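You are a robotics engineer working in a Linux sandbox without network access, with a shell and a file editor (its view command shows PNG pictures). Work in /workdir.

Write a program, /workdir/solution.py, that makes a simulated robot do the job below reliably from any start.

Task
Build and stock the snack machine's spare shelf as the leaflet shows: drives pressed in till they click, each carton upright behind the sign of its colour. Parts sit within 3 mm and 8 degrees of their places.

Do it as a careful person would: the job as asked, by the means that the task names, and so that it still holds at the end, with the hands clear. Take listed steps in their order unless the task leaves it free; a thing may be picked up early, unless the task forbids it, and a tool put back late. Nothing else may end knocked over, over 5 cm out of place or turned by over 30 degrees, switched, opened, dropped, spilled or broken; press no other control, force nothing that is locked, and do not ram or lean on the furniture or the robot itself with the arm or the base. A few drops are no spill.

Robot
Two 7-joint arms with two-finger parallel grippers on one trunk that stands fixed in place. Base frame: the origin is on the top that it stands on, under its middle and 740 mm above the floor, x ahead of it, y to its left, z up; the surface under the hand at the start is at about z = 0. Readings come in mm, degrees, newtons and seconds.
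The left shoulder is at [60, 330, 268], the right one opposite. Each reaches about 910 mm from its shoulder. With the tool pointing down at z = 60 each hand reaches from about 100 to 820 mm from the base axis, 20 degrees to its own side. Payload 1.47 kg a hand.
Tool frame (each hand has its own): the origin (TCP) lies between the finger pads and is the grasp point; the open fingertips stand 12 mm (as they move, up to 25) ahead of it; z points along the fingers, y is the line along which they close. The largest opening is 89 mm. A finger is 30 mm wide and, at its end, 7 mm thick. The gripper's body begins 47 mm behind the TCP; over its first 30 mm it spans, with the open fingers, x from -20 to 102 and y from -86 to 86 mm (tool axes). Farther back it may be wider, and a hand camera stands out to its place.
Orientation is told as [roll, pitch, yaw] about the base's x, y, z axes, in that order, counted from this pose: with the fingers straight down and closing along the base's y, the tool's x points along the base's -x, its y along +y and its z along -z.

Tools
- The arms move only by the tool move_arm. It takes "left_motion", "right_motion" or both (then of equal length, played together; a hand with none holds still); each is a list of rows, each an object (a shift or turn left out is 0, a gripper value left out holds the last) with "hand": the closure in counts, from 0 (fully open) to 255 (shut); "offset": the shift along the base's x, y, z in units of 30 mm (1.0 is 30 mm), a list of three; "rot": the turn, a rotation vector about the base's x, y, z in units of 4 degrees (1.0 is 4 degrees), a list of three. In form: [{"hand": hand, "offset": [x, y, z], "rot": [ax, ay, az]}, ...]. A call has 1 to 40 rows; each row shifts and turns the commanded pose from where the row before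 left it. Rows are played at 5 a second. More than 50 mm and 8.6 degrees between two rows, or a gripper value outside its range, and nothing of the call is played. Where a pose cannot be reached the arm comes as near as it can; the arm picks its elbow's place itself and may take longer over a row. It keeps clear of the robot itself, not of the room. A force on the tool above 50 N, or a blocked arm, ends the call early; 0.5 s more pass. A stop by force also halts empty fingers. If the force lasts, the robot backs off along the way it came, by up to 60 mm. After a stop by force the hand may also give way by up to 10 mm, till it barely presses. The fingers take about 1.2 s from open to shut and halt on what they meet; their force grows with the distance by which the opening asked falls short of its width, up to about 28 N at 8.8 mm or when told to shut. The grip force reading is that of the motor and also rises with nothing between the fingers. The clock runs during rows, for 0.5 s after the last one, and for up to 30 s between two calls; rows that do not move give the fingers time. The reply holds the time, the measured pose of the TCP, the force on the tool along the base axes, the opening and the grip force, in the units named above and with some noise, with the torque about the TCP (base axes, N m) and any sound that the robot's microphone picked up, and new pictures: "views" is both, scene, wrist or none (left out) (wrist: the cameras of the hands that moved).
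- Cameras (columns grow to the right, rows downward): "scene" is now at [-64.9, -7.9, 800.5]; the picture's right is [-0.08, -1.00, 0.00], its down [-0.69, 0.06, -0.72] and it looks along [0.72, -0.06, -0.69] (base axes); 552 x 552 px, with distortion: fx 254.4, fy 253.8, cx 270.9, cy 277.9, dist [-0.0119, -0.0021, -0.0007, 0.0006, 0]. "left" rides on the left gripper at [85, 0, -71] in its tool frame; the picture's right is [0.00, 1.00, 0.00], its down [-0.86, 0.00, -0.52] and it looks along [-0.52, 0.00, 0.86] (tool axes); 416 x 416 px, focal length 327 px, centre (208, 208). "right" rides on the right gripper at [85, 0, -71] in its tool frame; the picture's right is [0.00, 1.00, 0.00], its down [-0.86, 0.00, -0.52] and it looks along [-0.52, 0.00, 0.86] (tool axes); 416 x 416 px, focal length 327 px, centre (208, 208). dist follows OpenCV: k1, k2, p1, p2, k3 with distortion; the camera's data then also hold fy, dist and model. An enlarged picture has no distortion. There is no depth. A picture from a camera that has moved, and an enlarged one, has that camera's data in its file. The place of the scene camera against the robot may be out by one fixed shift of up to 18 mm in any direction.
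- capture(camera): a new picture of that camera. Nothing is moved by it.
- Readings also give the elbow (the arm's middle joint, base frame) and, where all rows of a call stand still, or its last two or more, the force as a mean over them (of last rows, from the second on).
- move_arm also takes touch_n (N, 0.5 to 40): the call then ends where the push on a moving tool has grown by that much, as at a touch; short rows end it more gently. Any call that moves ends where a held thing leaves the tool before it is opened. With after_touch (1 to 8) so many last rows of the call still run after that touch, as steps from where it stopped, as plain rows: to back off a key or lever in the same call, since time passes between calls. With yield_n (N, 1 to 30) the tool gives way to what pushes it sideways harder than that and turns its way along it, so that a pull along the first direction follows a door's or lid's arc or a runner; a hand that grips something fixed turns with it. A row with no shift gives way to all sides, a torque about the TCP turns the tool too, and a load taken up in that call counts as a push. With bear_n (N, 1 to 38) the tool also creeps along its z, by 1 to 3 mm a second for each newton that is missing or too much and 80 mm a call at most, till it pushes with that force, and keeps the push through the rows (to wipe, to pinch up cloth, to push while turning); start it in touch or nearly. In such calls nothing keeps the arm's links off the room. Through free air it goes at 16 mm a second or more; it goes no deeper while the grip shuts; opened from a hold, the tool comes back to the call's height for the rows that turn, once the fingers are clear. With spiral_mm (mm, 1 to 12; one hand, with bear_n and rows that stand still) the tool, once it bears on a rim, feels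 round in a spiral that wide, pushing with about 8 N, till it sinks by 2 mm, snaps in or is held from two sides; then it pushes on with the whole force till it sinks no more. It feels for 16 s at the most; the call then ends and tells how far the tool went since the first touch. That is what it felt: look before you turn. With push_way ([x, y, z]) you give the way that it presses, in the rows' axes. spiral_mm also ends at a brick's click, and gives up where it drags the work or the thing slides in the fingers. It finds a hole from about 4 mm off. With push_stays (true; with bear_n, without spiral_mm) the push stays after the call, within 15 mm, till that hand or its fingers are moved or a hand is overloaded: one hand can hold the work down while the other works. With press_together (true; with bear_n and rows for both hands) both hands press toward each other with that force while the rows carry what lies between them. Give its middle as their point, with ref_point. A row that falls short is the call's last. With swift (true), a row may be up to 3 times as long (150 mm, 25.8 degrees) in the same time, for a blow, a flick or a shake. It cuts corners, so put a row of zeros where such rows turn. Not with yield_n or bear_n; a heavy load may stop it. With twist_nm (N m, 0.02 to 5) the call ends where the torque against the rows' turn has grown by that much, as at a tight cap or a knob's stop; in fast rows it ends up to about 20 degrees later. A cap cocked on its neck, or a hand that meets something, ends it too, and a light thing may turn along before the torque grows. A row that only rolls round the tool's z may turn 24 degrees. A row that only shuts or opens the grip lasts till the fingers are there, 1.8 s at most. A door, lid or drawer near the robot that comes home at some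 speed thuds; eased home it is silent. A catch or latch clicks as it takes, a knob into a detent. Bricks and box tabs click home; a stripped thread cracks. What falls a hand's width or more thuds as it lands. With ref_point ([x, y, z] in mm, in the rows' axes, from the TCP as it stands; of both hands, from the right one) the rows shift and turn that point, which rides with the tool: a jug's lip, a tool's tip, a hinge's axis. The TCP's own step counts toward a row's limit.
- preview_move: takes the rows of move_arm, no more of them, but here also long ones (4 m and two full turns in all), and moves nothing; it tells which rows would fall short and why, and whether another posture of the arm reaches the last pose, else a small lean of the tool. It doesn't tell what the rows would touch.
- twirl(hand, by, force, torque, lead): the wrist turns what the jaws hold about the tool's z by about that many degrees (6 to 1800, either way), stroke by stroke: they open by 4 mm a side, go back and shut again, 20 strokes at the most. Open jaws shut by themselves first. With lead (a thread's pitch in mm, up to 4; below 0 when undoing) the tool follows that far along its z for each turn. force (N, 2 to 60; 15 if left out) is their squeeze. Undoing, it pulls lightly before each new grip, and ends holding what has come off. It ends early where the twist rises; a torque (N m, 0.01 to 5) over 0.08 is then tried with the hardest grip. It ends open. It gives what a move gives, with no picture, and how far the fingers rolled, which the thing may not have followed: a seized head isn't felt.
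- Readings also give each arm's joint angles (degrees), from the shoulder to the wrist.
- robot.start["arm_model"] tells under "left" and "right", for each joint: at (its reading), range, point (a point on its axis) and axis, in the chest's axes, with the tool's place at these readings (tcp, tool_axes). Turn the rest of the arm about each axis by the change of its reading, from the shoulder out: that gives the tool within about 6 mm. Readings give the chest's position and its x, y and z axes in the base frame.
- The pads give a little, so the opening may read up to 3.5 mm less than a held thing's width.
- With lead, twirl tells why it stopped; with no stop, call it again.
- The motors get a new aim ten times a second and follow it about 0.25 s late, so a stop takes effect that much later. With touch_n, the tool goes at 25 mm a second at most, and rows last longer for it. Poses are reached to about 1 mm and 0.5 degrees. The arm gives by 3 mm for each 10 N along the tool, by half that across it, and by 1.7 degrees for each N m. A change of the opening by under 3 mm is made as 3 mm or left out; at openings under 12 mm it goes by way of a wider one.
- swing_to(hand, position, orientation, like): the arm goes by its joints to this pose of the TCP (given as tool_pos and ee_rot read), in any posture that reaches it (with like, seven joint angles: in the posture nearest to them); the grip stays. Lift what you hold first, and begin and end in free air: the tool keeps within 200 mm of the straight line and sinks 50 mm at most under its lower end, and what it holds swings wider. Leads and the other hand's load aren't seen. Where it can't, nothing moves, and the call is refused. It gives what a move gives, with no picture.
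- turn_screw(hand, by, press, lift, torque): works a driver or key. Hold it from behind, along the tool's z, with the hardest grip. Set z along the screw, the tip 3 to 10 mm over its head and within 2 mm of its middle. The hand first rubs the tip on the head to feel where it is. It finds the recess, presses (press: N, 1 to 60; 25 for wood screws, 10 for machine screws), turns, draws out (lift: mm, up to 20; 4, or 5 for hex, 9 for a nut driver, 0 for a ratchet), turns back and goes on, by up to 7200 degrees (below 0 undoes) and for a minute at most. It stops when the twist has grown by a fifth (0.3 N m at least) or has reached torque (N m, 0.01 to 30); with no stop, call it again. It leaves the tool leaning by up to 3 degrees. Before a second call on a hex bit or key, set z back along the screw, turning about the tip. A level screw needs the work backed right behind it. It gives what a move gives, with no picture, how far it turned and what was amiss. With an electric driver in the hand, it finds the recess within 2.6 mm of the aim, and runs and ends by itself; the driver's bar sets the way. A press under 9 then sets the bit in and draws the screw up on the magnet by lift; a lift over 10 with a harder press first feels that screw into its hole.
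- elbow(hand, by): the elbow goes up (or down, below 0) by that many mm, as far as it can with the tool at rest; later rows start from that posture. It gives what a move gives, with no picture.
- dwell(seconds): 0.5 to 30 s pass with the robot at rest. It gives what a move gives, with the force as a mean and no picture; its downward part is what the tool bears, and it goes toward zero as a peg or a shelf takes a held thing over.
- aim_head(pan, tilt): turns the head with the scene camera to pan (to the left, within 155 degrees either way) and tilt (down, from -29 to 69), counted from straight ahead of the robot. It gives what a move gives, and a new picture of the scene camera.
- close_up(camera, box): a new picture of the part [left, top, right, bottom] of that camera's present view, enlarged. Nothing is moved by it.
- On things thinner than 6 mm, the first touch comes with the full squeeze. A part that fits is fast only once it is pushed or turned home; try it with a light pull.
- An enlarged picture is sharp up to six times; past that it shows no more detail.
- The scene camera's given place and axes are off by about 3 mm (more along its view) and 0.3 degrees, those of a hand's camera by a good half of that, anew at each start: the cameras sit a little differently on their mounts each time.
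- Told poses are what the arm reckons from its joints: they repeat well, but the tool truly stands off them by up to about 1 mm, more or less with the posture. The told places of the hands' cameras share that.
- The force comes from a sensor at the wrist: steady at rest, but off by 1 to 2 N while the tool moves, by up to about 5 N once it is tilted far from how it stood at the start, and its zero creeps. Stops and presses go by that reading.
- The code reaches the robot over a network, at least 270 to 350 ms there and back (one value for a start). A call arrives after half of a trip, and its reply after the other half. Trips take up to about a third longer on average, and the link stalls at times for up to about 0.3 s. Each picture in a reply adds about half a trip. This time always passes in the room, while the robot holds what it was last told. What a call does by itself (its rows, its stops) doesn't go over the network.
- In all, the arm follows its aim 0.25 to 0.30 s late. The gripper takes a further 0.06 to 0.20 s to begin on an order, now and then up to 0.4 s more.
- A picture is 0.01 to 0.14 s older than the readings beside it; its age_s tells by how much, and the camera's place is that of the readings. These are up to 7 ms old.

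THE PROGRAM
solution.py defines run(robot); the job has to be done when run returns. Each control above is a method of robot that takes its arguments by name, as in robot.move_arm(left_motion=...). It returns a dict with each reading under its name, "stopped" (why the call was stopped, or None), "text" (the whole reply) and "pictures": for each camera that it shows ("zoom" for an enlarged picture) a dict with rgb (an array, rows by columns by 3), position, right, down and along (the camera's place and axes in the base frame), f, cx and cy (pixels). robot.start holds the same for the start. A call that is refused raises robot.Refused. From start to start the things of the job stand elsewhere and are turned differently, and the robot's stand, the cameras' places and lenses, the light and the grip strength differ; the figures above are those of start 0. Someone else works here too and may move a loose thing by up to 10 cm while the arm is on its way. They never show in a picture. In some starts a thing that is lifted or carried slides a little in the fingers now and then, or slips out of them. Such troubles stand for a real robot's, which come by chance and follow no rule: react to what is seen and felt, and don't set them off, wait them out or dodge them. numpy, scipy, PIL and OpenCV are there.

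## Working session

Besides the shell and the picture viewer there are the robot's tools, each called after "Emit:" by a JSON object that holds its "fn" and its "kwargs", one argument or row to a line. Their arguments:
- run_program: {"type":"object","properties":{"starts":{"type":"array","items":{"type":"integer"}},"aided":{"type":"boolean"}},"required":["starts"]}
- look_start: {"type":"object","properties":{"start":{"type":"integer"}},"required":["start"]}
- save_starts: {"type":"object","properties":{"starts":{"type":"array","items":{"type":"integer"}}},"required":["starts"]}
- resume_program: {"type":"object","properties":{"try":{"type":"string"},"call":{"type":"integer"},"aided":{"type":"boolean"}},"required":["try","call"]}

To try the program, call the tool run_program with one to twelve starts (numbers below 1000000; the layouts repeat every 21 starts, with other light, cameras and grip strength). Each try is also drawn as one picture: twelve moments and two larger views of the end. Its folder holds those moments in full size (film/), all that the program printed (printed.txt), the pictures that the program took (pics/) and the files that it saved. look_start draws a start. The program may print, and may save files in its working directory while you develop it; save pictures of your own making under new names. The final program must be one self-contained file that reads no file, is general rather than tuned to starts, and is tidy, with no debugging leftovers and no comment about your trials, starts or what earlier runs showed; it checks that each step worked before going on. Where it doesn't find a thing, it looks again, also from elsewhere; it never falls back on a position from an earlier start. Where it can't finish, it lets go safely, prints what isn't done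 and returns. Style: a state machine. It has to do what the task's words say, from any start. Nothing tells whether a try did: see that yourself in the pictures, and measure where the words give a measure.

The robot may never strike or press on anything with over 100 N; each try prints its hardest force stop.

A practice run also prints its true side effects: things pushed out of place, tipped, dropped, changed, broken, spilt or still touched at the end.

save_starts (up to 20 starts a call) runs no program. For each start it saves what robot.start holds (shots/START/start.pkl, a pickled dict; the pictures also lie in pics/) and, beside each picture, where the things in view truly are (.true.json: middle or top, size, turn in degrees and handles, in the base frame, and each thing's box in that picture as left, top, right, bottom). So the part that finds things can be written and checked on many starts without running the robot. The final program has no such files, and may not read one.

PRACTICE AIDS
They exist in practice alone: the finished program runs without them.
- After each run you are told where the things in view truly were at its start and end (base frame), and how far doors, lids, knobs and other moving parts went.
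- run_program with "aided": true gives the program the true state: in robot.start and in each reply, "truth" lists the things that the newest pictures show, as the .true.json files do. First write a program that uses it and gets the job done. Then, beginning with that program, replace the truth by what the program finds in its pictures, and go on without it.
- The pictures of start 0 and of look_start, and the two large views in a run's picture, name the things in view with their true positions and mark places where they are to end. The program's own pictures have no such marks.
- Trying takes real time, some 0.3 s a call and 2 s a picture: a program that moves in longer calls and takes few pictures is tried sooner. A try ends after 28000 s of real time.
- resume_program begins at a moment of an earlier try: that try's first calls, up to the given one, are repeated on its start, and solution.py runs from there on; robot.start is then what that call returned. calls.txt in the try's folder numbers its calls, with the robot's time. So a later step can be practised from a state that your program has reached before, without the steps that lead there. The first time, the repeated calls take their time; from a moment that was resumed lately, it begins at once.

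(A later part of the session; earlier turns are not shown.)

```bash
cd /workdir && ls && cat src/a_geom.py src/b_view.py
```

```text
base.py
cal.pkl
data.py
dump.py
e1.py
lib.py
m1.py
m2.py
m3.py
m4.py
metro.py
mk.sh
mont.py
mount0.npy
mount0r.npy
pics
rect.py
runs
shots
sim.py
solution.py
src
start0
t1.py
t10.py
t11.py
t12.py
t13.py
t14.py
t2.py
t3.py
t4.py
t4b.py
t5.py
t6.py
t7.py
t8.py
t9.py
v
worlds.pkl
import functools
import itertools
import math

import cv2
import numpy as np
from scipy.spatial import ConvexHull
from scipy.spatial.transform import Rotation

# ---------------------------------------------------------------- poses (4 x 4, mm)

X, Y, Z = np.eye(3)
DOWN = np.diag([-1.0, 1.0, -1.0])


def turn(axis, degrees):
    """Rotation matrix about a unit axis."""
    return cv2.Rodrigues(np.asarray(axis, float) * math.radians(degrees))[0]


def frame(place=(0, 0, 0), axes=None):
    pose = np.eye(4)
    pose[:3, 3] = place
    if axes is not None:
        pose[:3, :3] = axes
    return pose


def flat(x, y, z, yaw):
    return frame((x, y, z), turn(Z, yaw))


def inverse(pose):
    return frame(-pose[:3, :3].T @ pose[:3, 3], pose[:3, :3].T)


def apply(pose, points):
    return np.asarray(points, float) @ pose[:3, :3].T + pose[:3, 3]


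def shifted(pose, by):
    return frame(pose[:3, 3] + by, pose[:3, :3])


def nudged(pose, step):
    """The pose after a small step (shift, rotation vector in radians) along its own axes."""
    return pose @ frame(step[:3], cv2.Rodrigues(np.asarray(step[3:6], float))[0])


def rotvec(axes):
    return Rotation.from_matrix(axes).as_rotvec()


def angle_of(axes):
    return math.degrees(math.acos(min(1.0, max(-1.0, (np.trace(axes[:3, :3]) - 1) / 2))))


def angle_between(a, b):
    return math.degrees(math.acos(min(1.0, max(-1.0, float(np.dot(a, b))))))


def yaw_of(pose):
    return math.degrees(math.atan2(pose[1, 0], pose[0, 0]))


def wrap(degrees):
    return (degrees + 180) % 360 - 180


def unit(vector):
    return vector / max(np.linalg.norm(vector), 1e-9)


def aligning(a, b):
    """Smallest rotation that takes the unit vector a to b."""
    axis = np.cross(a, b)
    if np.linalg.norm(axis) < 1e-9:
        return np.eye(3) if np.dot(a, b) > 0 else turn(unit(np.cross(a, X if abs(a[0]) < 0.9 else Y)), 180)
    return turn(unit(axis), angle_between(a, b))


def tool_axes(yaw, pitch=0.0, roll=0.0):
    return Rotation.from_euler("xyz", [roll, pitch, yaw], degrees=True).as_matrix() @ DOWN


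# ---------------------------------------------------------------- solids

def box(x, y, z, bevel=0.0):
    """Corners of a box given by three ranges, its edges bevelled if asked."""
    corners = np.array(list(itertools.product(x, y, z)), float)
    if not bevel:
        return corners
    inward = np.sign(corners.mean(0) - corners) * bevel
    return np.vstack([corners + inward * (1 - axis) for axis in np.eye(3)])


def block(centre, size, bevel=0.0):
    return box(*[(c - s / 2, c + s / 2) for c, s in zip(centre, size)], bevel=bevel)


def socket(x, y, inner, wall, floor, height, lead_in):
    """The four walls of a rectangular socket whose inner rim is chamfered."""
    profile = [(wall, floor), (wall, floor + height), (lead_in, floor + height),
               (0, floor + height - lead_in), (0, floor)]
    corners = [(1, 1), (-1, 1), (-1, -1), (1, -1), (1, 1)]
    return [np.array([(x + sx * (inner[0] / 2 + out), y + sy * (inner[1] / 2 + out), z)
                      for sx, sy in pair for out, z in profile])
            for pair in zip(corners, corners[1:])]


class Shape:
    """A solid made of convex pieces, each given as (material, corner points)."""

    def __init__(self, pieces):
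        self.materials = [material for material, _ in pieces]
        self.corners = [np.asarray(points, float) for _, points in pieces]
        self.vertices = np.vstack(self.corners)
        self.low, self.high = self.vertices.min(0), self.vertices.max(0)
        self.centre = (self.low + self.high) / 2
        self.radius = np.linalg.norm(self.vertices - self.centre, axis=1).max()
        self.planes, edges, sides, owners, first = [], [], [], [], 0
        for index, points in enumerate(self.corners):
            planes = []
            for plane in ConvexHull(points).equations:
                if not any(np.abs(plane - other).max() < 1e-5 for other in planes):
                    planes.append(plane)
            planes = np.array(planes)
            on = np.abs(points @ planes[:, :3].T + planes[:, 3]) < 1e-4
            for i, j in itertools.combinations(range(len(points)), 2):
                shared = np.flatnonzero(on[i] & on[j])
                if len(shared) == 2:
                    edges.append((first + i, first + j))
                    sides.append(planes[shared])
                    owners.append(index)
            self.planes.append(planes)
            first += len(points)
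        self.edges, self.edge_planes, self.edge_piece = np.array(edges), np.array(sides), np.array(owners)
        self.piece_low = np.array([points.min(0) for points in self.corners])
        self.piece_high = np.array([points.max(0) for points in self.corners])

    def cast(self, origin, rays):
        """Distance along each unit ray to the solid, and the piece that it meets."""
        reach, met = np.full(len(rays), np.inf), np.full(len(rays), -1)
        with np.errstate(divide="ignore", invalid="ignore"):
            slow = 1 / rays.T
            for index, planes in enumerate(self.planes):
                a = (self.piece_low[index] - origin)[:, None] * slow
                b = (self.piece_high[index] - origin)[:, None] * slow
                near = np.flatnonzero(np.minimum(a, b).max(0) <= np.maximum(a, b).min(0))
                if not len(near):
                    continue
                rate = planes[:, :3] @ rays[near].T
                at = -(planes[:, :3] @ origin + planes[:, 3])[:, None] / rate
                enter = np.where(rate < 0, at, -np.inf).max(0)
                leave = np.where(rate >= 0, at, np.inf).min(0)
                hit = (enter < leave) & (enter > 0) & (enter < reach[near])
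                reach[near[hit]], met[near[hit]] = enter[hit], index
        return reach, met

    def gap(self, points, within=30.0):
        """Least distance of points from the solid (negative inside), capped at `within`."""
        least = within
        points = points[np.all((points > self.low - within) & (points < self.high + within), axis=1)]
        if not len(points):
            return least
        low, high = points.min(0), points.max(0)
        for index in np.flatnonzero(np.all((self.piece_low - within < high) & (self.piece_high + within > low), axis=1)):
            planes = self.planes[index]
            least = min(least, (planes[:, :3] @ points.T + planes[:, 3:]).max(0).min())
        return least

    def skin(self):
        """Points all over the surface, a few mm apart."""
        lines = [np.linspace(a, b, int(np.linalg.norm(b - a) / 3) + 2) for a, b in self.vertices[self.edges]]
        for planes, low, high in zip(self.planes, self.piece_low, self.piece_high):
            grid = np.stack(np.meshgrid(*[np.arange(a, b + 8, 8) for a, b in zip(low, high)]), -1).reshape(-1, 3)
            heights = grid @ planes[:, :3].T + planes[:, 3]
            near = np.abs(heights.max(1)) < 4
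            points = grid[near] - planes[heights[near].argmax(1), :3] * heights[near].max(1)[:, None]
            lines.append(points[(points @ planes[:, :3].T + planes[:, 3]).max(1) < 0.01])
        return np.vstack(lines)


class Body:
    """A shape at a pose."""

    def __init__(self, shape, pose, name=""):
        self.shape, self.pose, self.name = shape, pose, name

    @property
    def centre(self):
        return apply(self.pose, self.shape.centre)

    @property
    def vertices(self):
        return apply(self.pose, self.shape.vertices)


def cast(bodies, origin, rays):
    """First hit of each ray: distance, index of the body (-1 for none) and its material."""
    reach, met = np.full(len(rays), np.inf), np.full(len(rays), -1)
    material = np.full(len(rays), -1)
    for index, body in enumerate(bodies):
        to = body.centre - origin
        near = np.flatnonzero(to @ to - (rays @ to) ** 2 < body.shape.radius ** 2)
        if not len(near):
            continue
        t, piece = body.shape.cast(apply(inverse(body.pose), origin), rays[near] @ body.pose[:3, :3])
        hit = t < reach[near]
        reach[near[hit]], met[near[hit]] = t[hit], index
        material[near[hit]] = np.array([MATERIAL[name] for name in body.shape.materials])[piece[hit]]
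    return reach, met, material


# ---------------------------------------------------------------- pictures

COLOURS = {"table": (100, 124, 102), "wood": (190, 168, 129), "plate": (168, 170, 168), "rim": (48, 61, 68),
           "black": (59, 58, 56), "gear": (220, 220, 200), "orange": (154, 85, 38), "red": (150, 50, 45),
           "green": (75, 125, 58), "blue": (58, 80, 122), "white": (205, 200, 190), "steel": (165, 162, 152),
           "paper": (190, 190, 184), "stand": (140, 138, 132), "finger": (35, 35, 32), "unknown": (128, 128, 128)}
MATERIAL = {name: index for index, name in enumerate(COLOURS)}
LABELS = ("other", "table", "wood", "orange", "red", "green", "blue", "rim", "dark", "light", "hidden")

# How much a pixel with each label speaks for or against a material.
SUPPORT = {"wood": {"wood": 1, "table": -1, "light": -0.3, "rim": -0.5},
           "plate": {"light": 1, "table": -1, "wood": -1, "rim": -0.3, "dark": -0.5},
           "rim": {"rim": 1, "dark": 0.7, "light": -0.3, "table": -1, "wood": -1},
           "black": {"dark": 1, "rim": 0.2, "light": -0.5, "table": -1, "wood": -1},
           "gear": {"light": 2, "dark": -1, "table": -1, "wood": -0.3},
           "white": {"light": 1, "table": -1, "wood": -0.3, "rim": -0.5, "dark": -0.5},
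           "steel": {"light": 1, "other": 0.5, "table": -0.3, "wood": -0.1, "rim": -0.3},
           "paper": {"light": 1, "other": 0.5, "table": -1, "wood": -1},
           "stand": {"light": 1, "other": 1, "dark": 1, "table": -1, "wood": -1},
           "orange": {"orange": 1, "table": -1, "wood": -1, "light": -0.7, "rim": -0.5, "dark": -0.2}}
SUPPORT.update({colour: {colour: 1, "table": -1, "wood": -0.7, "rim": -0.3} for colour in ("red", "green", "blue")})
SUPPORT = {name: np.float32([values.get(label, 0) for label in LABELS]) for name, values in SUPPORT.items()}


def tones(rgb):
    """Two hue coordinates that ignore shading, and a weakly weighted brightness."""
    logs = np.log(np.asarray(rgb, np.float32) + 12)
    return np.stack([logs[..., 0] - logs[..., 1], logs[..., 2] - logs[..., 1], 0.45 * logs.mean(-1)], -1)


TONES = tones(list(COLOURS.values()))


def label_colours(rgb):
    """The index in LABELS of each pixel's colour."""
    warm, cold, bright = np.moveaxis(tones(rgb), -1, 0)
    hue, depth = np.degrees(np.arctan2(cold, warm)), np.hypot(warm, cold)
    rules = {"red": (hue > -30) & (hue < 10) & (depth > 0.35),
             "orange": (hue > -68) & (hue < -30) & (depth > 0.5),
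             "green": (hue > -145) & (hue < -92) & (cold < -0.36),
             "blue": (hue > 100) & (hue < 140) & (depth > 0.17),
             "table": (np.hypot(warm + 0.19, cold + 0.18) < 0.11) & (bright > 1.75),
             "rim": (hue > 140) & (depth > 0.09) & (bright < 2.2),
             "wood": (hue > np.where(bright > 2.3, -115, -85)) & (hue < -50) & (depth > 0.17) & (bright > 1.95),
             "dark": (depth < 0.22) & (bright < 2.1),
             "light": (depth < 0.17) & (bright > 2.15)}
    return np.select(list(rules.values()), [LABELS.index(name) for name in rules], 0).astype(np.uint8)


def paint(canvas, points, value):
    """Fill the convex hull of these points."""
    cv2.fillConvexPoly(canvas, cv2.convexHull(np.int32(np.round(points * 8))), int(value), shift=3)


def told_pose(picture):
    u, _, vt = np.linalg.svd(np.column_stack([picture["right"], picture["down"], picture["along"]]))
    return frame(picture["position"], u @ vt)


class Camera:
    """What is known of one camera: how it sits on its mount, and its colour cast."""

    def __init__(self):
        self.mount, self.gain = np.eye(4), np.ones(3, np.float32)

    def balance(self, rgb):
        """The picture in true colours, judged by the green of the table where enough of it shows."""
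        coarse = cv2.resize(rgb, None, fx=0.25, fy=0.25, interpolation=cv2.INTER_AREA).reshape(-1, 3)
        hues, centre = tones(coarse * self.gain)[:, :2], TONES[0, :2]
        for radius in (0.16, 0.1, 0.08):
            green = (np.linalg.norm(hues - centre, axis=1) < radius) & (coarse[:, 1] > 60)
            if green.mean() < 0.04:
                return rgb * self.gain
            centre = np.median(hues[green], axis=0)
        self.gain = np.float32(COLOURS["table"]) / np.percentile(coarse[green], 55, axis=0).astype(np.float32)
        return rgb * self.gain


class View:
    """A picture with its camera's pose. `extra` are bodies that were in sight only then, such as fingers."""

    def __init__(self, picture, camera, told, extra=()):
        self.camera, self.told = camera, told
        self.f, self.middle = picture["f"], np.array([picture["cx"], picture["cy"]]) - 0.5
        self.rgb = camera.balance(cv2.GaussianBlur(np.asarray(picture["rgb"], np.float32), (0, 0), 0.7))
        self.size = np.array(self.rgb.shape[1::-1])
        self.extra = list(extra)
        self._labels = None

    @property
    def pose(self):
        return self.told @ self.camera.mount

    @property
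    def labels(self):
        if self._labels is None:
            self._labels = label_colours(self.rgb)
        return self._labels

    def cover(self, bodies, grow=0):
        """Mask of the pixels that these bodies take up."""
        mask = np.zeros(self.rgb.shape[:2], np.uint8)
        for body in bodies:
            for corners in body.shape.corners:
                points = apply(body.pose, corners)
                if self.local(points)[:, 2].max() > 5:
                    paint(mask, np.clip(self.project(points), -4000, 4000), 1)
        return (cv2.dilate(mask, np.ones((2 * grow + 1,) * 2, np.uint8)) if grow else mask) > 0

    @property
    def origin(self):
        return self.pose[:3, 3]

    def local(self, points):
        return (np.asarray(points, float) - self.origin) @ self.pose[:3, :3]

    def project(self, points):
        local = self.local(points)
        return self.middle + self.f * local[..., :2] / np.maximum(local[..., 2:], 1.0)

    def rays(self, pixels):
        pixels = np.asarray(pixels, float)
        local = np.concatenate([(pixels - self.middle) / self.f, np.ones(pixels.shape[:-1] + (1,))], -1)
        return local / np.linalg.norm(local, axis=-1, keepdims=True) @ self.pose[:3, :3].T

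    def on_level(self, pixels, z):
        rays = self.rays(pixels)
        return self.origin + rays * ((z - self.origin[2]) / np.minimum(rays[..., 2:], -1e-3))

    def inside(self, pixels, margin=0):
        return np.all((pixels >= margin) & (pixels <= self.size - 1 - margin), axis=-1)

    def sample(self, pixels):
        pixels = np.asarray(pixels, np.float32)
        grid = pixels.reshape(len(pixels), -1, 2)
        parts = [cv2.remap(self.rgb, part[..., 0], part[..., 1], cv2.INTER_LINEAR, borderMode=cv2.BORDER_REPLICATE)
                 for part in np.array_split(grid, len(grid) // 30000 + 1)]
        return np.concatenate(parts).reshape(pixels.shape[:-1] + (3,))


class Outline:
    """The points of a body's outline that a view should show, and where the picture has them."""

    def __init__(self, view, body, others, spacing=4.0):
        self.view, shape = view, body.shape
        eye = apply(inverse(body.pose), view.origin)
        facing = shape.edge_planes[..., :3] @ eye + shape.edge_planes[..., 3] > 0
        edges = np.flatnonzero(facing[:, 0] != facing[:, 1])
        ends = apply(body.pose, shape.vertices[shape.edges[edges]])
        ahead = view.local(ends)[..., 2].min(1) > 10
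        edges, pixels = edges[ahead], view.project(ends[ahead])
        along = pixels[:, 1] - pixels[:, 0]
        length = np.maximum(np.linalg.norm(along, axis=1), 1e-6)
        counts = np.minimum((length / spacing + 0.5).astype(int), 250)
        row = np.repeat(np.arange(len(edges)), counts)
        share = (np.arange(len(row)) - np.repeat(np.cumsum(counts) - counts, counts) + 0.5) / counts[row]
        edge = edges[row]
        a, b = shape.vertices[shape.edges[edge]].transpose(1, 0, 2)
        points = a + (b - a) * share[:, None]
        world = apply(body.pose, points)
        at = view.project(world)
        normal = (along / length[:, None])[row] @ np.array([[0, 1.0], [-1.0, 0]])
        outward = shape.edge_planes[edge][..., :3].sum(1) @ body.pose[:3, :3].T
        normal *= np.where(np.sum((view.project(world + 0.2 * outward) - at) * normal, 1) < 0, -1, 1)[:, None]
        keep = np.flatnonzero(view.inside(at, 4))
        bodies = [body] + [other for other in others + (view.extra if body.shape is not FINGERTIPS else []) if other is not body]
        probes = np.concatenate([at[keep] + normal[keep] * out for out in (-0.3, 1.0, 2.5)])
        reach, met, material = (v.reshape(3, -1) for v in cast(bodies, view.origin, view.rays(probes)))
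        depth = np.linalg.norm(world[keep] - view.origin, axis=1)
        own = np.array([MATERIAL[name] for name in shape.materials])[shape.edge_piece[edge[keep]]]
        seen = (met[0] == 0) & (material[0] == own) & (reach[0] > depth - 12)
        seen &= (material[1] != own) & (material[1] == material[2])
        seen &= np.all((met[1:] == 0) | (reach[1:] > depth - 5), axis=0)
        seen &= ~((material[1] == MATERIAL["finger"]) & (own == MATERIAL["black"]))
        if body.shape is FINGERTIPS:
            seen &= points[keep, 2] > -2
        keep = keep[seen]
        self.points, self.pixels, self.normals = points[keep], at[keep], normal[keep]
        self.edge, self.share = edge[keep], share[keep]
        self.inner, self.outer = own[seen], material[1][seen]
        self.found, self.strength = self.pixels, np.zeros(len(keep))

    def search(self, span):
        """Along each normal, find the step in colour that the two materials should make."""
        if not len(self.points):
            return self
        steps = np.arange(-span - 1.5, span + 1.6, 0.5)
        rgb = self.view.sample(self.pixels[:, None] + self.normals[:, None] * steps[:, None])
        tone = tones(rgb)
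        change = tone[:, 4:] - tone[:, :-4]
        expected = TONES[self.outer] - TONES[self.inner]
        size = np.linalg.norm(expected, axis=1)
        score = np.einsum("ijk,ik->ij", change, expected / np.maximum(size, 1e-6)[:, None])
        vague = [MATERIAL["steel"], MATERIAL["stand"], MATERIAL["unknown"], -1]
        free = np.isin(self.inner, vague) | np.isin(self.outer, vague)
        score[free] = np.linalg.norm(change[free], axis=-1)
        score /= np.where(free, 0.3, np.maximum(size, 0.15))[:, None]
        offsets = steps[2:-2]
        peak = np.zeros(score.shape, bool)
        peak[:, 1:-1] = (score[:, 1:-1] >= score[:, :-2]) & (score[:, 1:-1] > score[:, 2:])
        best = np.argmax(np.where(peak, score * (1 - 0.4 * (offsets / span) ** 2), -1), axis=1)
        rows = np.arange(len(best))
        self.strength = np.where(peak[rows, best], score[rows, best], 0)
        contrast = np.linalg.norm(rgb[:, 4:] - rgb[:, :-4], axis=-1)
        window = np.abs(offsets - offsets[best][:, None]) <= 1.6
        mass = (contrast * window) ** 4 + 1e-9 * window
        self.found = self.pixels + self.normals * ((mass @ offsets) / mass.sum(1))[:, None]
        return self

    def misses(self, pose):
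        """Signed distance (px) of each outline point, at this pose of the body, from its edge."""
        return np.sum((self.view.project(apply(pose, self.points)) - self.found) * self.normals, axis=1)

    def slopes(self, pose, about):
        """Change of the misses with a small shift and turn of the body, given in the frame `about`."""
        world = apply(pose, self.points)
        local = self.view.local(world)
        slope = np.column_stack([self.normals, -np.sum(self.normals * local[:, :2], 1) / local[:, 2]])
        slope = slope * self.view.f / local[:, 2:] @ self.view.pose[:3, :3].T @ about[:3, :3]
        return np.hstack([slope, np.cross(apply(inverse(about), world), slope)])

    def weights(self, misses, scale):
        return np.clip((self.strength - 0.1) / 0.2, 0, 1) / (1 + (misses / scale) ** 2) ** 2

    def agreement(self, pose, within=1.5):
        return (self.strength > 0.15) & (np.abs(self.misses(pose)) < within)
```

```bash
cd /workdir && cat src/c_things.py src/d_find.py
```

```text
# ---------------------------------------------------------------- the things of the job

LANE_PITCH = 85.1
LANES = (-LANE_PITCH, 0.0, LANE_PITCH)
LANE_COLOURS = ("red", "green", "blue")
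TOP, TRAY_TOP = 6.0, 8.0  # heights of the deck's floor and of both trays

# Places in the deck's frame: x runs from left to right as seen from the front, y to the back.
PLACES = {"drive": [flat(x, 64.2, TOP, 0) for x in LANES],
          "pusher": [flat(x, -2.3, TOP, 0) for x in LANES],
          "divider": [flat(k * LANE_PITCH, 13.1, TOP, 90) for k in (-1.5, -0.5, 0.5, 1.5)],
          "guard": [flat(0, -63.1, TOP, 0)],
          "sign": [flat(x, -88.2, TOP, 0) for x in LANES],
          "carton": [flat(x, -40.0, TOP, 0) for x in LANES]}
BUILD_ORDER = ("drive", "pusher", "divider", "guard", "sign", "carton")

# Slots of the rack tray, in its own frame.
RACKS = {"divider": [flat(-70, y, TRAY_TOP, 0) for y in (90, 30, -30, -90)],
         "guard": [flat(50, 0, TRAY_TOP, 90)],
         "sign": [flat(110, y, TRAY_TOP, 90) for y in (85, 0, -85)]}


# The leaflet's sheet in the frame of its stand: x to the reader's right, y up the sheet.
BOARD = frame((0, 0, 4), np.column_stack([Y, turn(Y, -30) @ Z, turn(Y, -30) @ X]))
PLAN_PANEL = ((75, 205), (10, 90))  # the part of the sheet that shows the finished shelf from above


def deck_shape():
    pieces = [("plate", box((-137.5, 137.5), (-95, 95), (3.5, TOP)))]
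    walls = socket(0, -63.1, (251.4, 5.2), 2.5, TOP, 9, 1.5)
    for x in LANES:
        walls += socket(x, 64.2, (45.3, 31.3), 3, TOP, 8, 1.5) + socket(x, -88.2, (52.2, 4.8), 2.6, TOP, 10, 1.5)
        peg = np.vstack([block((x, 2, 11.2), (12, 20, 10.4)), block((x, 2, 19), (7, 15, 0))[::2]])
        pieces += [("black", peg), ("black", box((x - 5, x + 5), (-56, 45), (TOP, TOP + 0.2)))]
    for place in PLACES["divider"]:
        walls += socket(place[0, 3], 13.1, (4.2, 131.6), 2.5, TOP, 11, 1.5)
    return Shape(pieces + [("rim", wall) for wall in walls])


def rack_tray_shape():
    pieces = [box((-150, 150), (-135, 135), (0, TRAY_TOP))]
    for kind, inner in (("divider", (134, 7)), ("guard", (254, 8)), ("sign", (54, 7))):
        for slot in RACKS[kind]:
            pieces += [apply(slot, wall) for wall in socket(0, 0, inner, 2, 0, 8, 0.1)]
    return Shape([("wood", points) for points in pieces])


def drive_shape():
    ring = [(11.6 * math.cos(a), 11.6 * math.sin(a), z) for a in np.arange(12) * math.pi / 6 for z in (34, 39)]
    return Shape([("black", box((-22, 22), (-15, 15), (0, 34), bevel=1.1)), ("gear", ring)])


def pusher_shape():
    rib = [(x, y, z) for x in (-1.5, 1.5) for y, z in ((-15.2, 17.3), (16.5, 17.3), (-15.2, 44))]
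    return Shape([("orange", box((-28, 28), (-20, -15.2), (0.2, 62.2), bevel=1.1)),
                  ("orange", box((-11.6, 11.6), (-15.2, 20), (0, 17.3))), ("orange", rib)])


def divider_shape():
    arc = [(53 + 12 * math.cos(a), 36 + 12 * math.sin(a)) for a in np.linspace(0, math.pi / 2, 4)]
    return Shape([("steel", [(side * x, y, z) for side in (-1, 1) for y in (-1.5, 1.5) for x, z in arc + [(65, 0)]])])


def leaflet_shape():
    board = apply(BOARD, box((-210, 210), (0, 297), (-3, 0)))
    ribs = [[(x, y + side, z) for side in (-2, 2) for x, z in ((-10, 3), (-180, 3), (-120, 195))] for y in (-128, 128)]
    return Shape([("stand", box((-195, -4), (-210, 210), (0, 3))), ("stand", ribs[0]), ("stand", ribs[1]), ("paper", board)])


def slab(material, length, thickness, height):
    return Shape([(material, block((0, 0, height / 2), (length, thickness, height)))])


TABLE = Body(Shape([("table", box((-150, 712), (-750, 750), (-20, 0)))]), np.eye(4), "table")
WORKTOP = np.array([(200, -680), (725, 680)])  # corners of the area in which things are looked for
DECK = deck_shape()
LEAFLET = leaflet_shape()
RACK_TRAY = rack_tray_shape()
PLAIN_TRAY = Shape([("wood", box((-150, 150), (-135, 135), (0, TRAY_TOP)))])

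UPRIGHT, ON_FRONT, ON_BACK = np.eye(3), turn(X, 90), turn(X, -90)
ON_SIDES, UPSIDE_DOWN = [turn(Y, 90), turn(Y, -90)], turn(X, 180)


class Kind:
    """A sort of part. Its frame has the origin in the middle of its underside and -y to the front.

    Each of its `faces` is a pair of flats to pinch: (axis across them, ranges of the box between them, dislike).
    `rests` are the ways it can lie, and `rim` is how far it has to sink to reach its place.
    """

    def __init__(self, name, shapes, faces, rests, rim, reversible=True):
        self.name, self.shapes, self.faces, self.rests, self.rim = name, shapes, faces, rests, rim
        self.flips = [np.eye(4), flat(0, 0, 0, 180)] if reversible else [np.eye(4)]
        self.thin = name in RACKS


def flats(shape, *dislikes):
    """The pairs of faces of a shape's first piece, across x, y and z."""
    ranges = np.column_stack([shape.piece_low[0], shape.piece_high[0]])
    return [(axis, ranges, dislike) for axis, dislike in enumerate(dislikes) if dislike is not None]


DRIVE, PUSHER, DIVIDER, GUARD = drive_shape(), pusher_shape(), divider_shape(), slab("white", 250, 3.8, 34)
SIGNS = {colour: slab(colour, 50, 3, 28) for colour in LANE_COLOURS}
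CARTONS = {colour: slab(colour, 65.8, 29.6, 95) for colour in LANE_COLOURS}
KINDS = {kind.name: kind for kind in (
    Kind("drive", {"black": DRIVE}, flats(DRIVE, 0.2, 0) + [(2, np.array([(-9, 9), (-9, 9), (0, 39)]), 1)],
         [UPRIGHT, ON_FRONT, ON_SIDES[0], UPSIDE_DOWN], rim=8),
    Kind("pusher", {"orange": PUSHER}, flats(PUSHER, 1.5, 0) + [(0, np.array([(-11.6, 11.6), (-15, 20), (0, 17.3)]), 0.5)],
         [UPRIGHT, ON_FRONT, turn(X, -119.6), turn(X, 25) @ ON_SIDES[0], turn(X, 25) @ ON_SIDES[1]],
         rim=13, reversible=False),
    Kind("divider", {"steel": DIVIDER}, flats(DIVIDER, None, 0), [UPRIGHT, ON_FRONT], rim=11),
    Kind("guard", {"white": GUARD}, flats(GUARD, None, 0), [UPRIGHT, ON_FRONT], rim=9),
    Kind("sign", SIGNS, flats(SIGNS["red"], None, 0), [UPRIGHT, ON_FRONT], rim=10),
    Kind("carton", CARTONS, flats(CARTONS["red"], 1, 0), [UPRIGHT, ON_FRONT, ON_SIDES[0]], rim=62))}


class Part(Body):
    """A part of the kit. Its pose is None while it is not known where it is."""

    def __init__(self, kind, colour, pose=None):
        super().__init__(kind.shapes[colour], pose, f"{colour} {kind.name}" if len(kind.shapes) > 1 else kind.name)
        self.kind, self.colour = kind, colour
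        self.place = None  # its place in the deck's frame, once it is fitted


# ---------------------------------------------------------------- the gripper

WIDEST = 88.8
CAMERA_PLACE, CAMERA_ALONG = np.array([85.0, 0, -71]), np.array([-0.5168, 0, 0.8561])
FINGERTIPS = Shape([("finger", points * (1, side, 1)) for side in (-1, 1) for points in (
    box((-13.75, 14), (44.35, 47), (-20, 10.75)), box((-14, 15), (46.4, 52.4), (-20, 11.45)))])  # fully open
HAND = Shape([("finger", points) for points in (  # palm, plug, camera, bracket and wrist, with a little to spare
    np.vstack([box((-25, 33), (-52, 52), (-45, -46)), box((-41, 41), (-48, 48), (-150, -130))]),
    box((-63, -30), (-20, 20), (-128, -76)),
    box((71, 115), (-17, 17), (-105, -61)),
    np.vstack([box((35, 40), (-10, 10), (-134, -113)), box((80, 85), (-10, 10), (-104, -84))]),
    box((-50, 50), (-50, 50), (-250, -150), bevel=12))])


def tip_length(width):
    """How far the fingertips stand ahead of the TCP at this opening."""
    return math.sqrt(54 ** 2 - (width / 2 - 9.4) ** 2) - 28.8


@functools.cache
def finger_shape(width):
    """The fingers with their links at this opening, in the tool's frame."""
    half, tip = width / 2, tip_length(width)
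    knuckle = [np.interp(width, (0, 30, 59, 89), values) for values in ((49, 63, 74, 83), (-38, -44, -52, -66))]
    joint = box((-14, 14), (half + 2, half + 18), (tip - 53, tip - 39))
    pieces = [box((-15, 15), (half, half + 8), (tip - 39, tip)),
              box((-11, 11), (half + 8, half + 13), (tip - 39, tip - 11)),
              np.vstack([joint, box((-14, 14), (9, 22), (-60, -48))]),
              np.vstack([joint, box((-8, 8), (knuckle[0] - 10, knuckle[0] + 1), (knuckle[1] - 14, knuckle[1] + 2))])]
    return Shape([("finger", points * (1, side, 1)) for side in (-1, 1) for points in pieces])


@functools.cache
def gripper_points(width, opening):
    """Points of the whole gripper as its fingers move between these two openings."""
    return np.vstack([finger_shape(width).skin, finger_shape(opening).skin, HAND.skin])

# ---------------------------------------------------------------- finding and fitting

def spread(x, y, z, roll, pitch, yaw):
    """Standard deviations of a pose, from mm and degrees."""
    return np.array([x, y, z, *np.radians([roll, pitch, yaw])])


LYING_FLAT = spread(20, 20, 0.02, 0.005, 0.005, 10)
LYING_ANYHOW = spread(20, 20, 3, 10, 10, 15)
IN_FINGERS = spread(4, 0.4, 4, 0.5, 5, 0.5)
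ON_MOUNT = spread(2.5, 2.5, 4, 0.4, 0.4, 0.4)
ON_HEAD = spread(15, 15, 15, 0.4, 0.4, 0.4)


def difference(pose, other, about):
    """The shift and turn, in the frame `about`, that take `other` to `pose`."""
    step = inverse(about) @ pose @ inverse(other) @ about
    return np.concatenate([step[:3, 3], cv2.Rodrigues(step[:3, :3])[0][:, 0]])


def adjust(unknowns, outlines, scale, slack=0.0):
    """Move bodies and camera mounts so that the outlines meet the edges that were found for them.

    Each unknown is (body or camera, the pose it is expected at, frame of its spread, its spread).
    With slack, each picture may be off as a whole by about that many pixels.
    """
    size = 6 * len(unknowns)
    for _ in range(5):
        matrix, vector = np.zeros((size, size)), np.zeros(size)
        for body, outline in outlines:
            misses = outline.misses(body.pose)
            slopes = np.zeros((len(misses), size))
            for index, (thing, _, about, _) in enumerate(unknowns):
                if thing is body:
                    slopes[:, 6 * index:6 * index + 6] = outline.slopes(body.pose, about)
                elif thing is outline.view.camera:
                    slopes[:, 6 * index:6 * index + 6] = -outline.slopes(body.pose, outline.view.told)
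            weights = outline.weights(misses, scale) / max(1.0, len(misses) / 60)
            weighted = slopes.T * weights
            if slack:
                shifts = outline.normals.T * weights
                weighted -= weighted @ outline.normals @ np.linalg.solve(shifts @ outline.normals + np.eye(2) / slack ** 2, shifts)
            matrix += weighted @ slopes
            vector += weighted @ misses
        for index, (thing, expected, about, deviation) in enumerate(unknowns):
            rows = np.arange(6 * index, 6 * index + 6)
            matrix[rows, rows] += deviation ** -2
            vector[rows] += difference(thing.mount if isinstance(thing, Camera) else thing.pose, expected, about) / deviation ** 2
        for step, (thing, _, about, _) in zip(-np.linalg.solve(matrix, vector).reshape(-1, 6), unknowns):
            if isinstance(thing, Camera):
                thing.mount = nudged(about, step) @ thing.mount
            else:
                thing.pose = nudged(about, step) @ inverse(about) @ thing.pose


def fit(body, views, others, deviation, about=None, spans=(6, 4, 2.5), slack=0.0):
    """Refine a body's pose on the edges in these views; gives the share of its outline that was found."""
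    about = frame(body.centre) if about is None else about
    unknowns = [(body, body.pose, about, deviation)]
    spacing = 6 if body.shape.radius > 140 else 3
    for span in spans:
        outlines = [Outline(view, body, others, spacing).search(span) for view in views]
        adjust(unknowns, [(body, outline) for outline in outlines], span / 2.5, slack)
    found = np.concatenate([outline.agreement(body.pose) for outline in outlines])
    return float(found.sum()) / max(len(found), 20)


def calibrate(camera, deviation, views, deck, deck_deviation, others, tools=()):
    """Fit a camera's mount and the deck together; for a hand camera, its open fingertips help."""
    unknowns = [(deck, deck.pose, frame(deck.centre), deck_deviation), (camera, camera.mount, np.eye(4), deviation)]
    fingers = [(Body(FINGERTIPS, tool), view) for tool, view in zip(tools, views)]
    for span, finger_span in ((6, 0), (4, 0), (3, 7), (2.5, 4), (2, 2)):
        outlines = [(deck, Outline(view, deck, others, 6).search(span)) for view in views]
        outlines += [(body, Outline(view, body, [], 3).search(finger_span)) for body, view in fingers if finger_span]
        adjust(unknowns, outlines, max(span, finger_span) / 2.5)
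    return float(np.concatenate([outline.agreement(body.pose) for body, outline in outlines]).mean())


def spins(first, last, step):
    return [turn(Z, yaw) for yaw in np.arange(first, last, step)]


def resting(shape, axes, x, y, level):
    """The pose of a shape that lies with these axes on this level, its middle over (x, y)."""
    middle = axes @ shape.centre
    return frame((x - middle[0], y - middle[1], level - (shape.vertices @ axes[2]).min()), axes)


def open_labels(view, known):
    """A view's labels, less the floor and what known bodies account for."""
    labels = view.labels.copy()
    labels[view.cover(view.extra, grow=6) | view.cover(known, grow=1) | ~view.cover([TABLE])] = LABELS.index("hidden")
    return labels


def shadow_of(shape, pose, eye, level, corner, size, grain):
    """The materials of a shape, as the eye sees them against a level plane."""
    canvas = np.zeros((size, size), np.uint8)
    pieces = [apply(pose, corners) for corners in shape.corners]
    order = range(len(pieces)) if len(pieces) > 5 else np.argsort([-np.linalg.norm(p.mean(0) - eye) for p in pieces])
    for index in order:
        rays = pieces[index] - eye
        spots = eye[:2] + rays[:, :2] * (level - eye[2]) / np.minimum(rays[:, 2:], -1)
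        paint(canvas, np.clip((spots - corner) / grain, -2000, 2000), MATERIAL[shape.materials[index]] + 1)
    return canvas


def matches(shape, attitudes, sights, seed, reach, grain):
    """For each attitude, the place within reach of the seed where the shape suits the labels best.

    Sights are pairs of a view and its labels. Gives (area in mm2 that speaks for it, pose), best first.
    """
    steps = np.round(np.broadcast_to(reach, 2) / grain).astype(int)
    poses = [resting(shape, axes, *seed) for axes in attitudes]
    scores = np.zeros((len(poses), 2 * steps[1] + 1, 2 * steps[0] + 1), np.float32)
    for view, labels in sights:
        middle = np.mean([apply(pose, shape.centre) for pose in poses], axis=0)
        rays = np.vstack([apply(pose, shape.vertices) for pose in poses[::3]]) - view.origin
        spots = view.origin[:2] + rays[:, :2] * (middle[2] - view.origin[2]) / np.minimum(rays[:, 2:], -1)
        half = math.ceil(min(np.abs(spots - middle[:2]).max(), 3 * shape.radius) / grain) + 1
        grid = np.stack(np.meshgrid(*[middle[k] + grain * np.arange(-half - steps[k], half + steps[k] + 1) for k in (0, 1)],
                                    middle[2:]), -1)[:, :, 0]
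        pixels = np.float32(view.project(grid))
        evidence = {name: cv2.remap(cv2.blur(SUPPORT[name][labels], (2, 2)), pixels[..., 0] + 0.5, pixels[..., 1] + 0.5,
                                    cv2.INTER_LINEAR) for name in set(shape.materials)}
        for score, pose in zip(scores, poses):
            canvas = shadow_of(shape, pose, view.origin, middle[2], middle[:2] - half * grain, 2 * half + 1, grain)
            for name, values in evidence.items():
                score += cv2.matchTemplate(values, np.float32(canvas == MATERIAL[name] + 1), cv2.TM_CCORR)
    found = []
    for score, pose in zip(scores, poses):
        row, column = np.unravel_index(np.argmax(score), score.shape)
        found.append((float(score[row, column]) * grain ** 2, shifted(pose, (*((column, row) - steps) * grain, 0))))
    return sorted(found, key=lambda match: -match[0])


def support_for(body, sights):
    """The area (mm2) of a body's silhouettes that the labels speak for, and their whole area in sight."""
    score = area = 0.0
    for view, labels in sights:
        canvas = np.zeros(labels.shape, np.uint8)
        pieces = [apply(body.pose, corners) for corners in body.shape.corners]
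        for index in np.argsort([-np.linalg.norm(piece.mean(0) - view.origin) for piece in pieces]):
            paint(canvas, np.clip(view.project(pieces[index]), -4000, 4000), index + 1)
        pixel = (view.local(body.centre)[2] / view.f) ** 2
        for index, name in enumerate(body.shape.materials):
            under = labels[(canvas == index + 1) & (labels != LABELS.index("hidden"))]
            score, area = score + pixel * SUPPORT[name][under].sum(), area + pixel * len(under)
    return score, area


def blobs(sights, label, height, least):
    """Where the patches with this label lie, if at this height; the largest first."""
    found = []
    for view, labels in sights:
        mask = cv2.morphologyEx(np.uint8(labels == LABELS.index(label)), cv2.MORPH_OPEN, np.ones((3, 3), np.uint8))
        _, _, stats, centres = cv2.connectedComponentsWithStats(mask)
        for pixels, centre in zip(stats[1:, cv2.CC_STAT_AREA], centres[1:]):
            place = view.on_level(centre, height)
            area = pixels * (view.local(place)[2] / view.f) ** 2
            if least < area < 20000 and np.all((place[:2] > WORKTOP[0]) & (place[:2] < WORKTOP[1])):
                found.append((area, place))
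    return [place for _, place in sorted(found, key=lambda blob: -blob[0])]


def level_at(bodies, x, y):
    """Height of the table, tray or deck floor at this place."""
    level = 0.0
    for body in bodies:
        local = apply(inverse(body.pose), (x, y, 0))
        if body.shape.radius > 140 and body.shape.high[2] < 30 and np.all(np.abs(local[:2] - body.shape.centre[:2])
                                                                          < body.shape.high[:2] - body.shape.centre[:2]):
            level = max(level, body.shape.piece_high[0, 2])
    return level


def settle(part, views, others):
    """Fit a loose part; if it comes out nearly flat on its support, lay it flat. Gives the share of outline found."""
    share = fit(part, views, others, LYING_ANYHOW, spans=(7, 5, 3, 2), slack=1.0)
    free = part.pose
    axes = min((aligning(free[:3, :3] @ rest[2], Z) for rest in part.kind.rests + [ON_BACK, ON_SIDES[1]]), key=angle_of)
    level = level_at(others, *part.centre[:2])
    if angle_of(axes) < 6 and abs(part.vertices[:, 2].min() - level) < 7:
        part.pose = resting(part.shape, axes @ free[:3, :3], *part.centre[:2], level)
        flat_share = fit(part, views, others, spread(20, 20, 1.5, 0.01, 0.01, 10), spans=(3, 2))
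        if flat_share > share - 0.08:
            part.pose = shifted(part.pose, Z * (level - part.vertices[:, 2].min()))
            return flat_share
        part.pose = free
    return share


def locate(part, views, others, seed, reach=36):
    """Find how a part lies near the seed. Gives the evidence for it (mm2), or 0 if it is not there."""
    sights = [(view, open_labels(view, [body for body in others if isinstance(body, Part)])) for view in views]
    level = level_at(others, *seed[:2])
    attitudes = [spin @ rest for rest in part.kind.rests for spin in spins(0, 360, 12)]
    tried, best = [], (0, None); part.note=None
    found = matches(part.shape, attitudes, sights, (*seed[:2], level), reach, 2.0)
    for score, pose in found:
        if len(tried) == 4 or score < 0.75 * found[0][0] or score <= 0:
            break
        if any(angle_of(inverse(other) @ pose @ flip) < 30 for other in tried for flip in part.kind.flips):
            continue
        tried.append(pose)
        part.pose = pose
        share = settle(part, views, others)
        score, area = support_for(part, sights)
        part.note = (round(share, 2), round(score / max(area, 1), 2)) if score * (0.5 + share) > best[0] else part.note
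        if share > 0.5 and score > 0.35 * area and score * (0.5 + share) > best[0]:
            best = score * (0.5 + share), part.pose
    part.pose = best[1]
    return best[0]


def read_lanes(view, leaflet):
    """The colours of the lanes from left to right, as the leaflet's plan shows them, or None."""
    across, up = np.meshgrid(*[np.arange(*limits) for limits in PLAN_PANEL])
    pixels = view.project(apply(leaflet.pose @ BOARD, np.stack([across, up, 0 * up], -1)))
    labels = np.where(view.inside(pixels), label_colours(view.sample(pixels)), 0)
    masks = {colour: labels == LABELS.index(colour) for colour in LANE_COLOURS}
    if min(mask.sum() for mask in masks.values()) < 60:
        return None
    middles = {colour: np.median(across[mask]) for colour, mask in masks.items()}
    return sorted(middles, key=middles.get) if np.diff(sorted(middles.values())).min() > 15 else None
```

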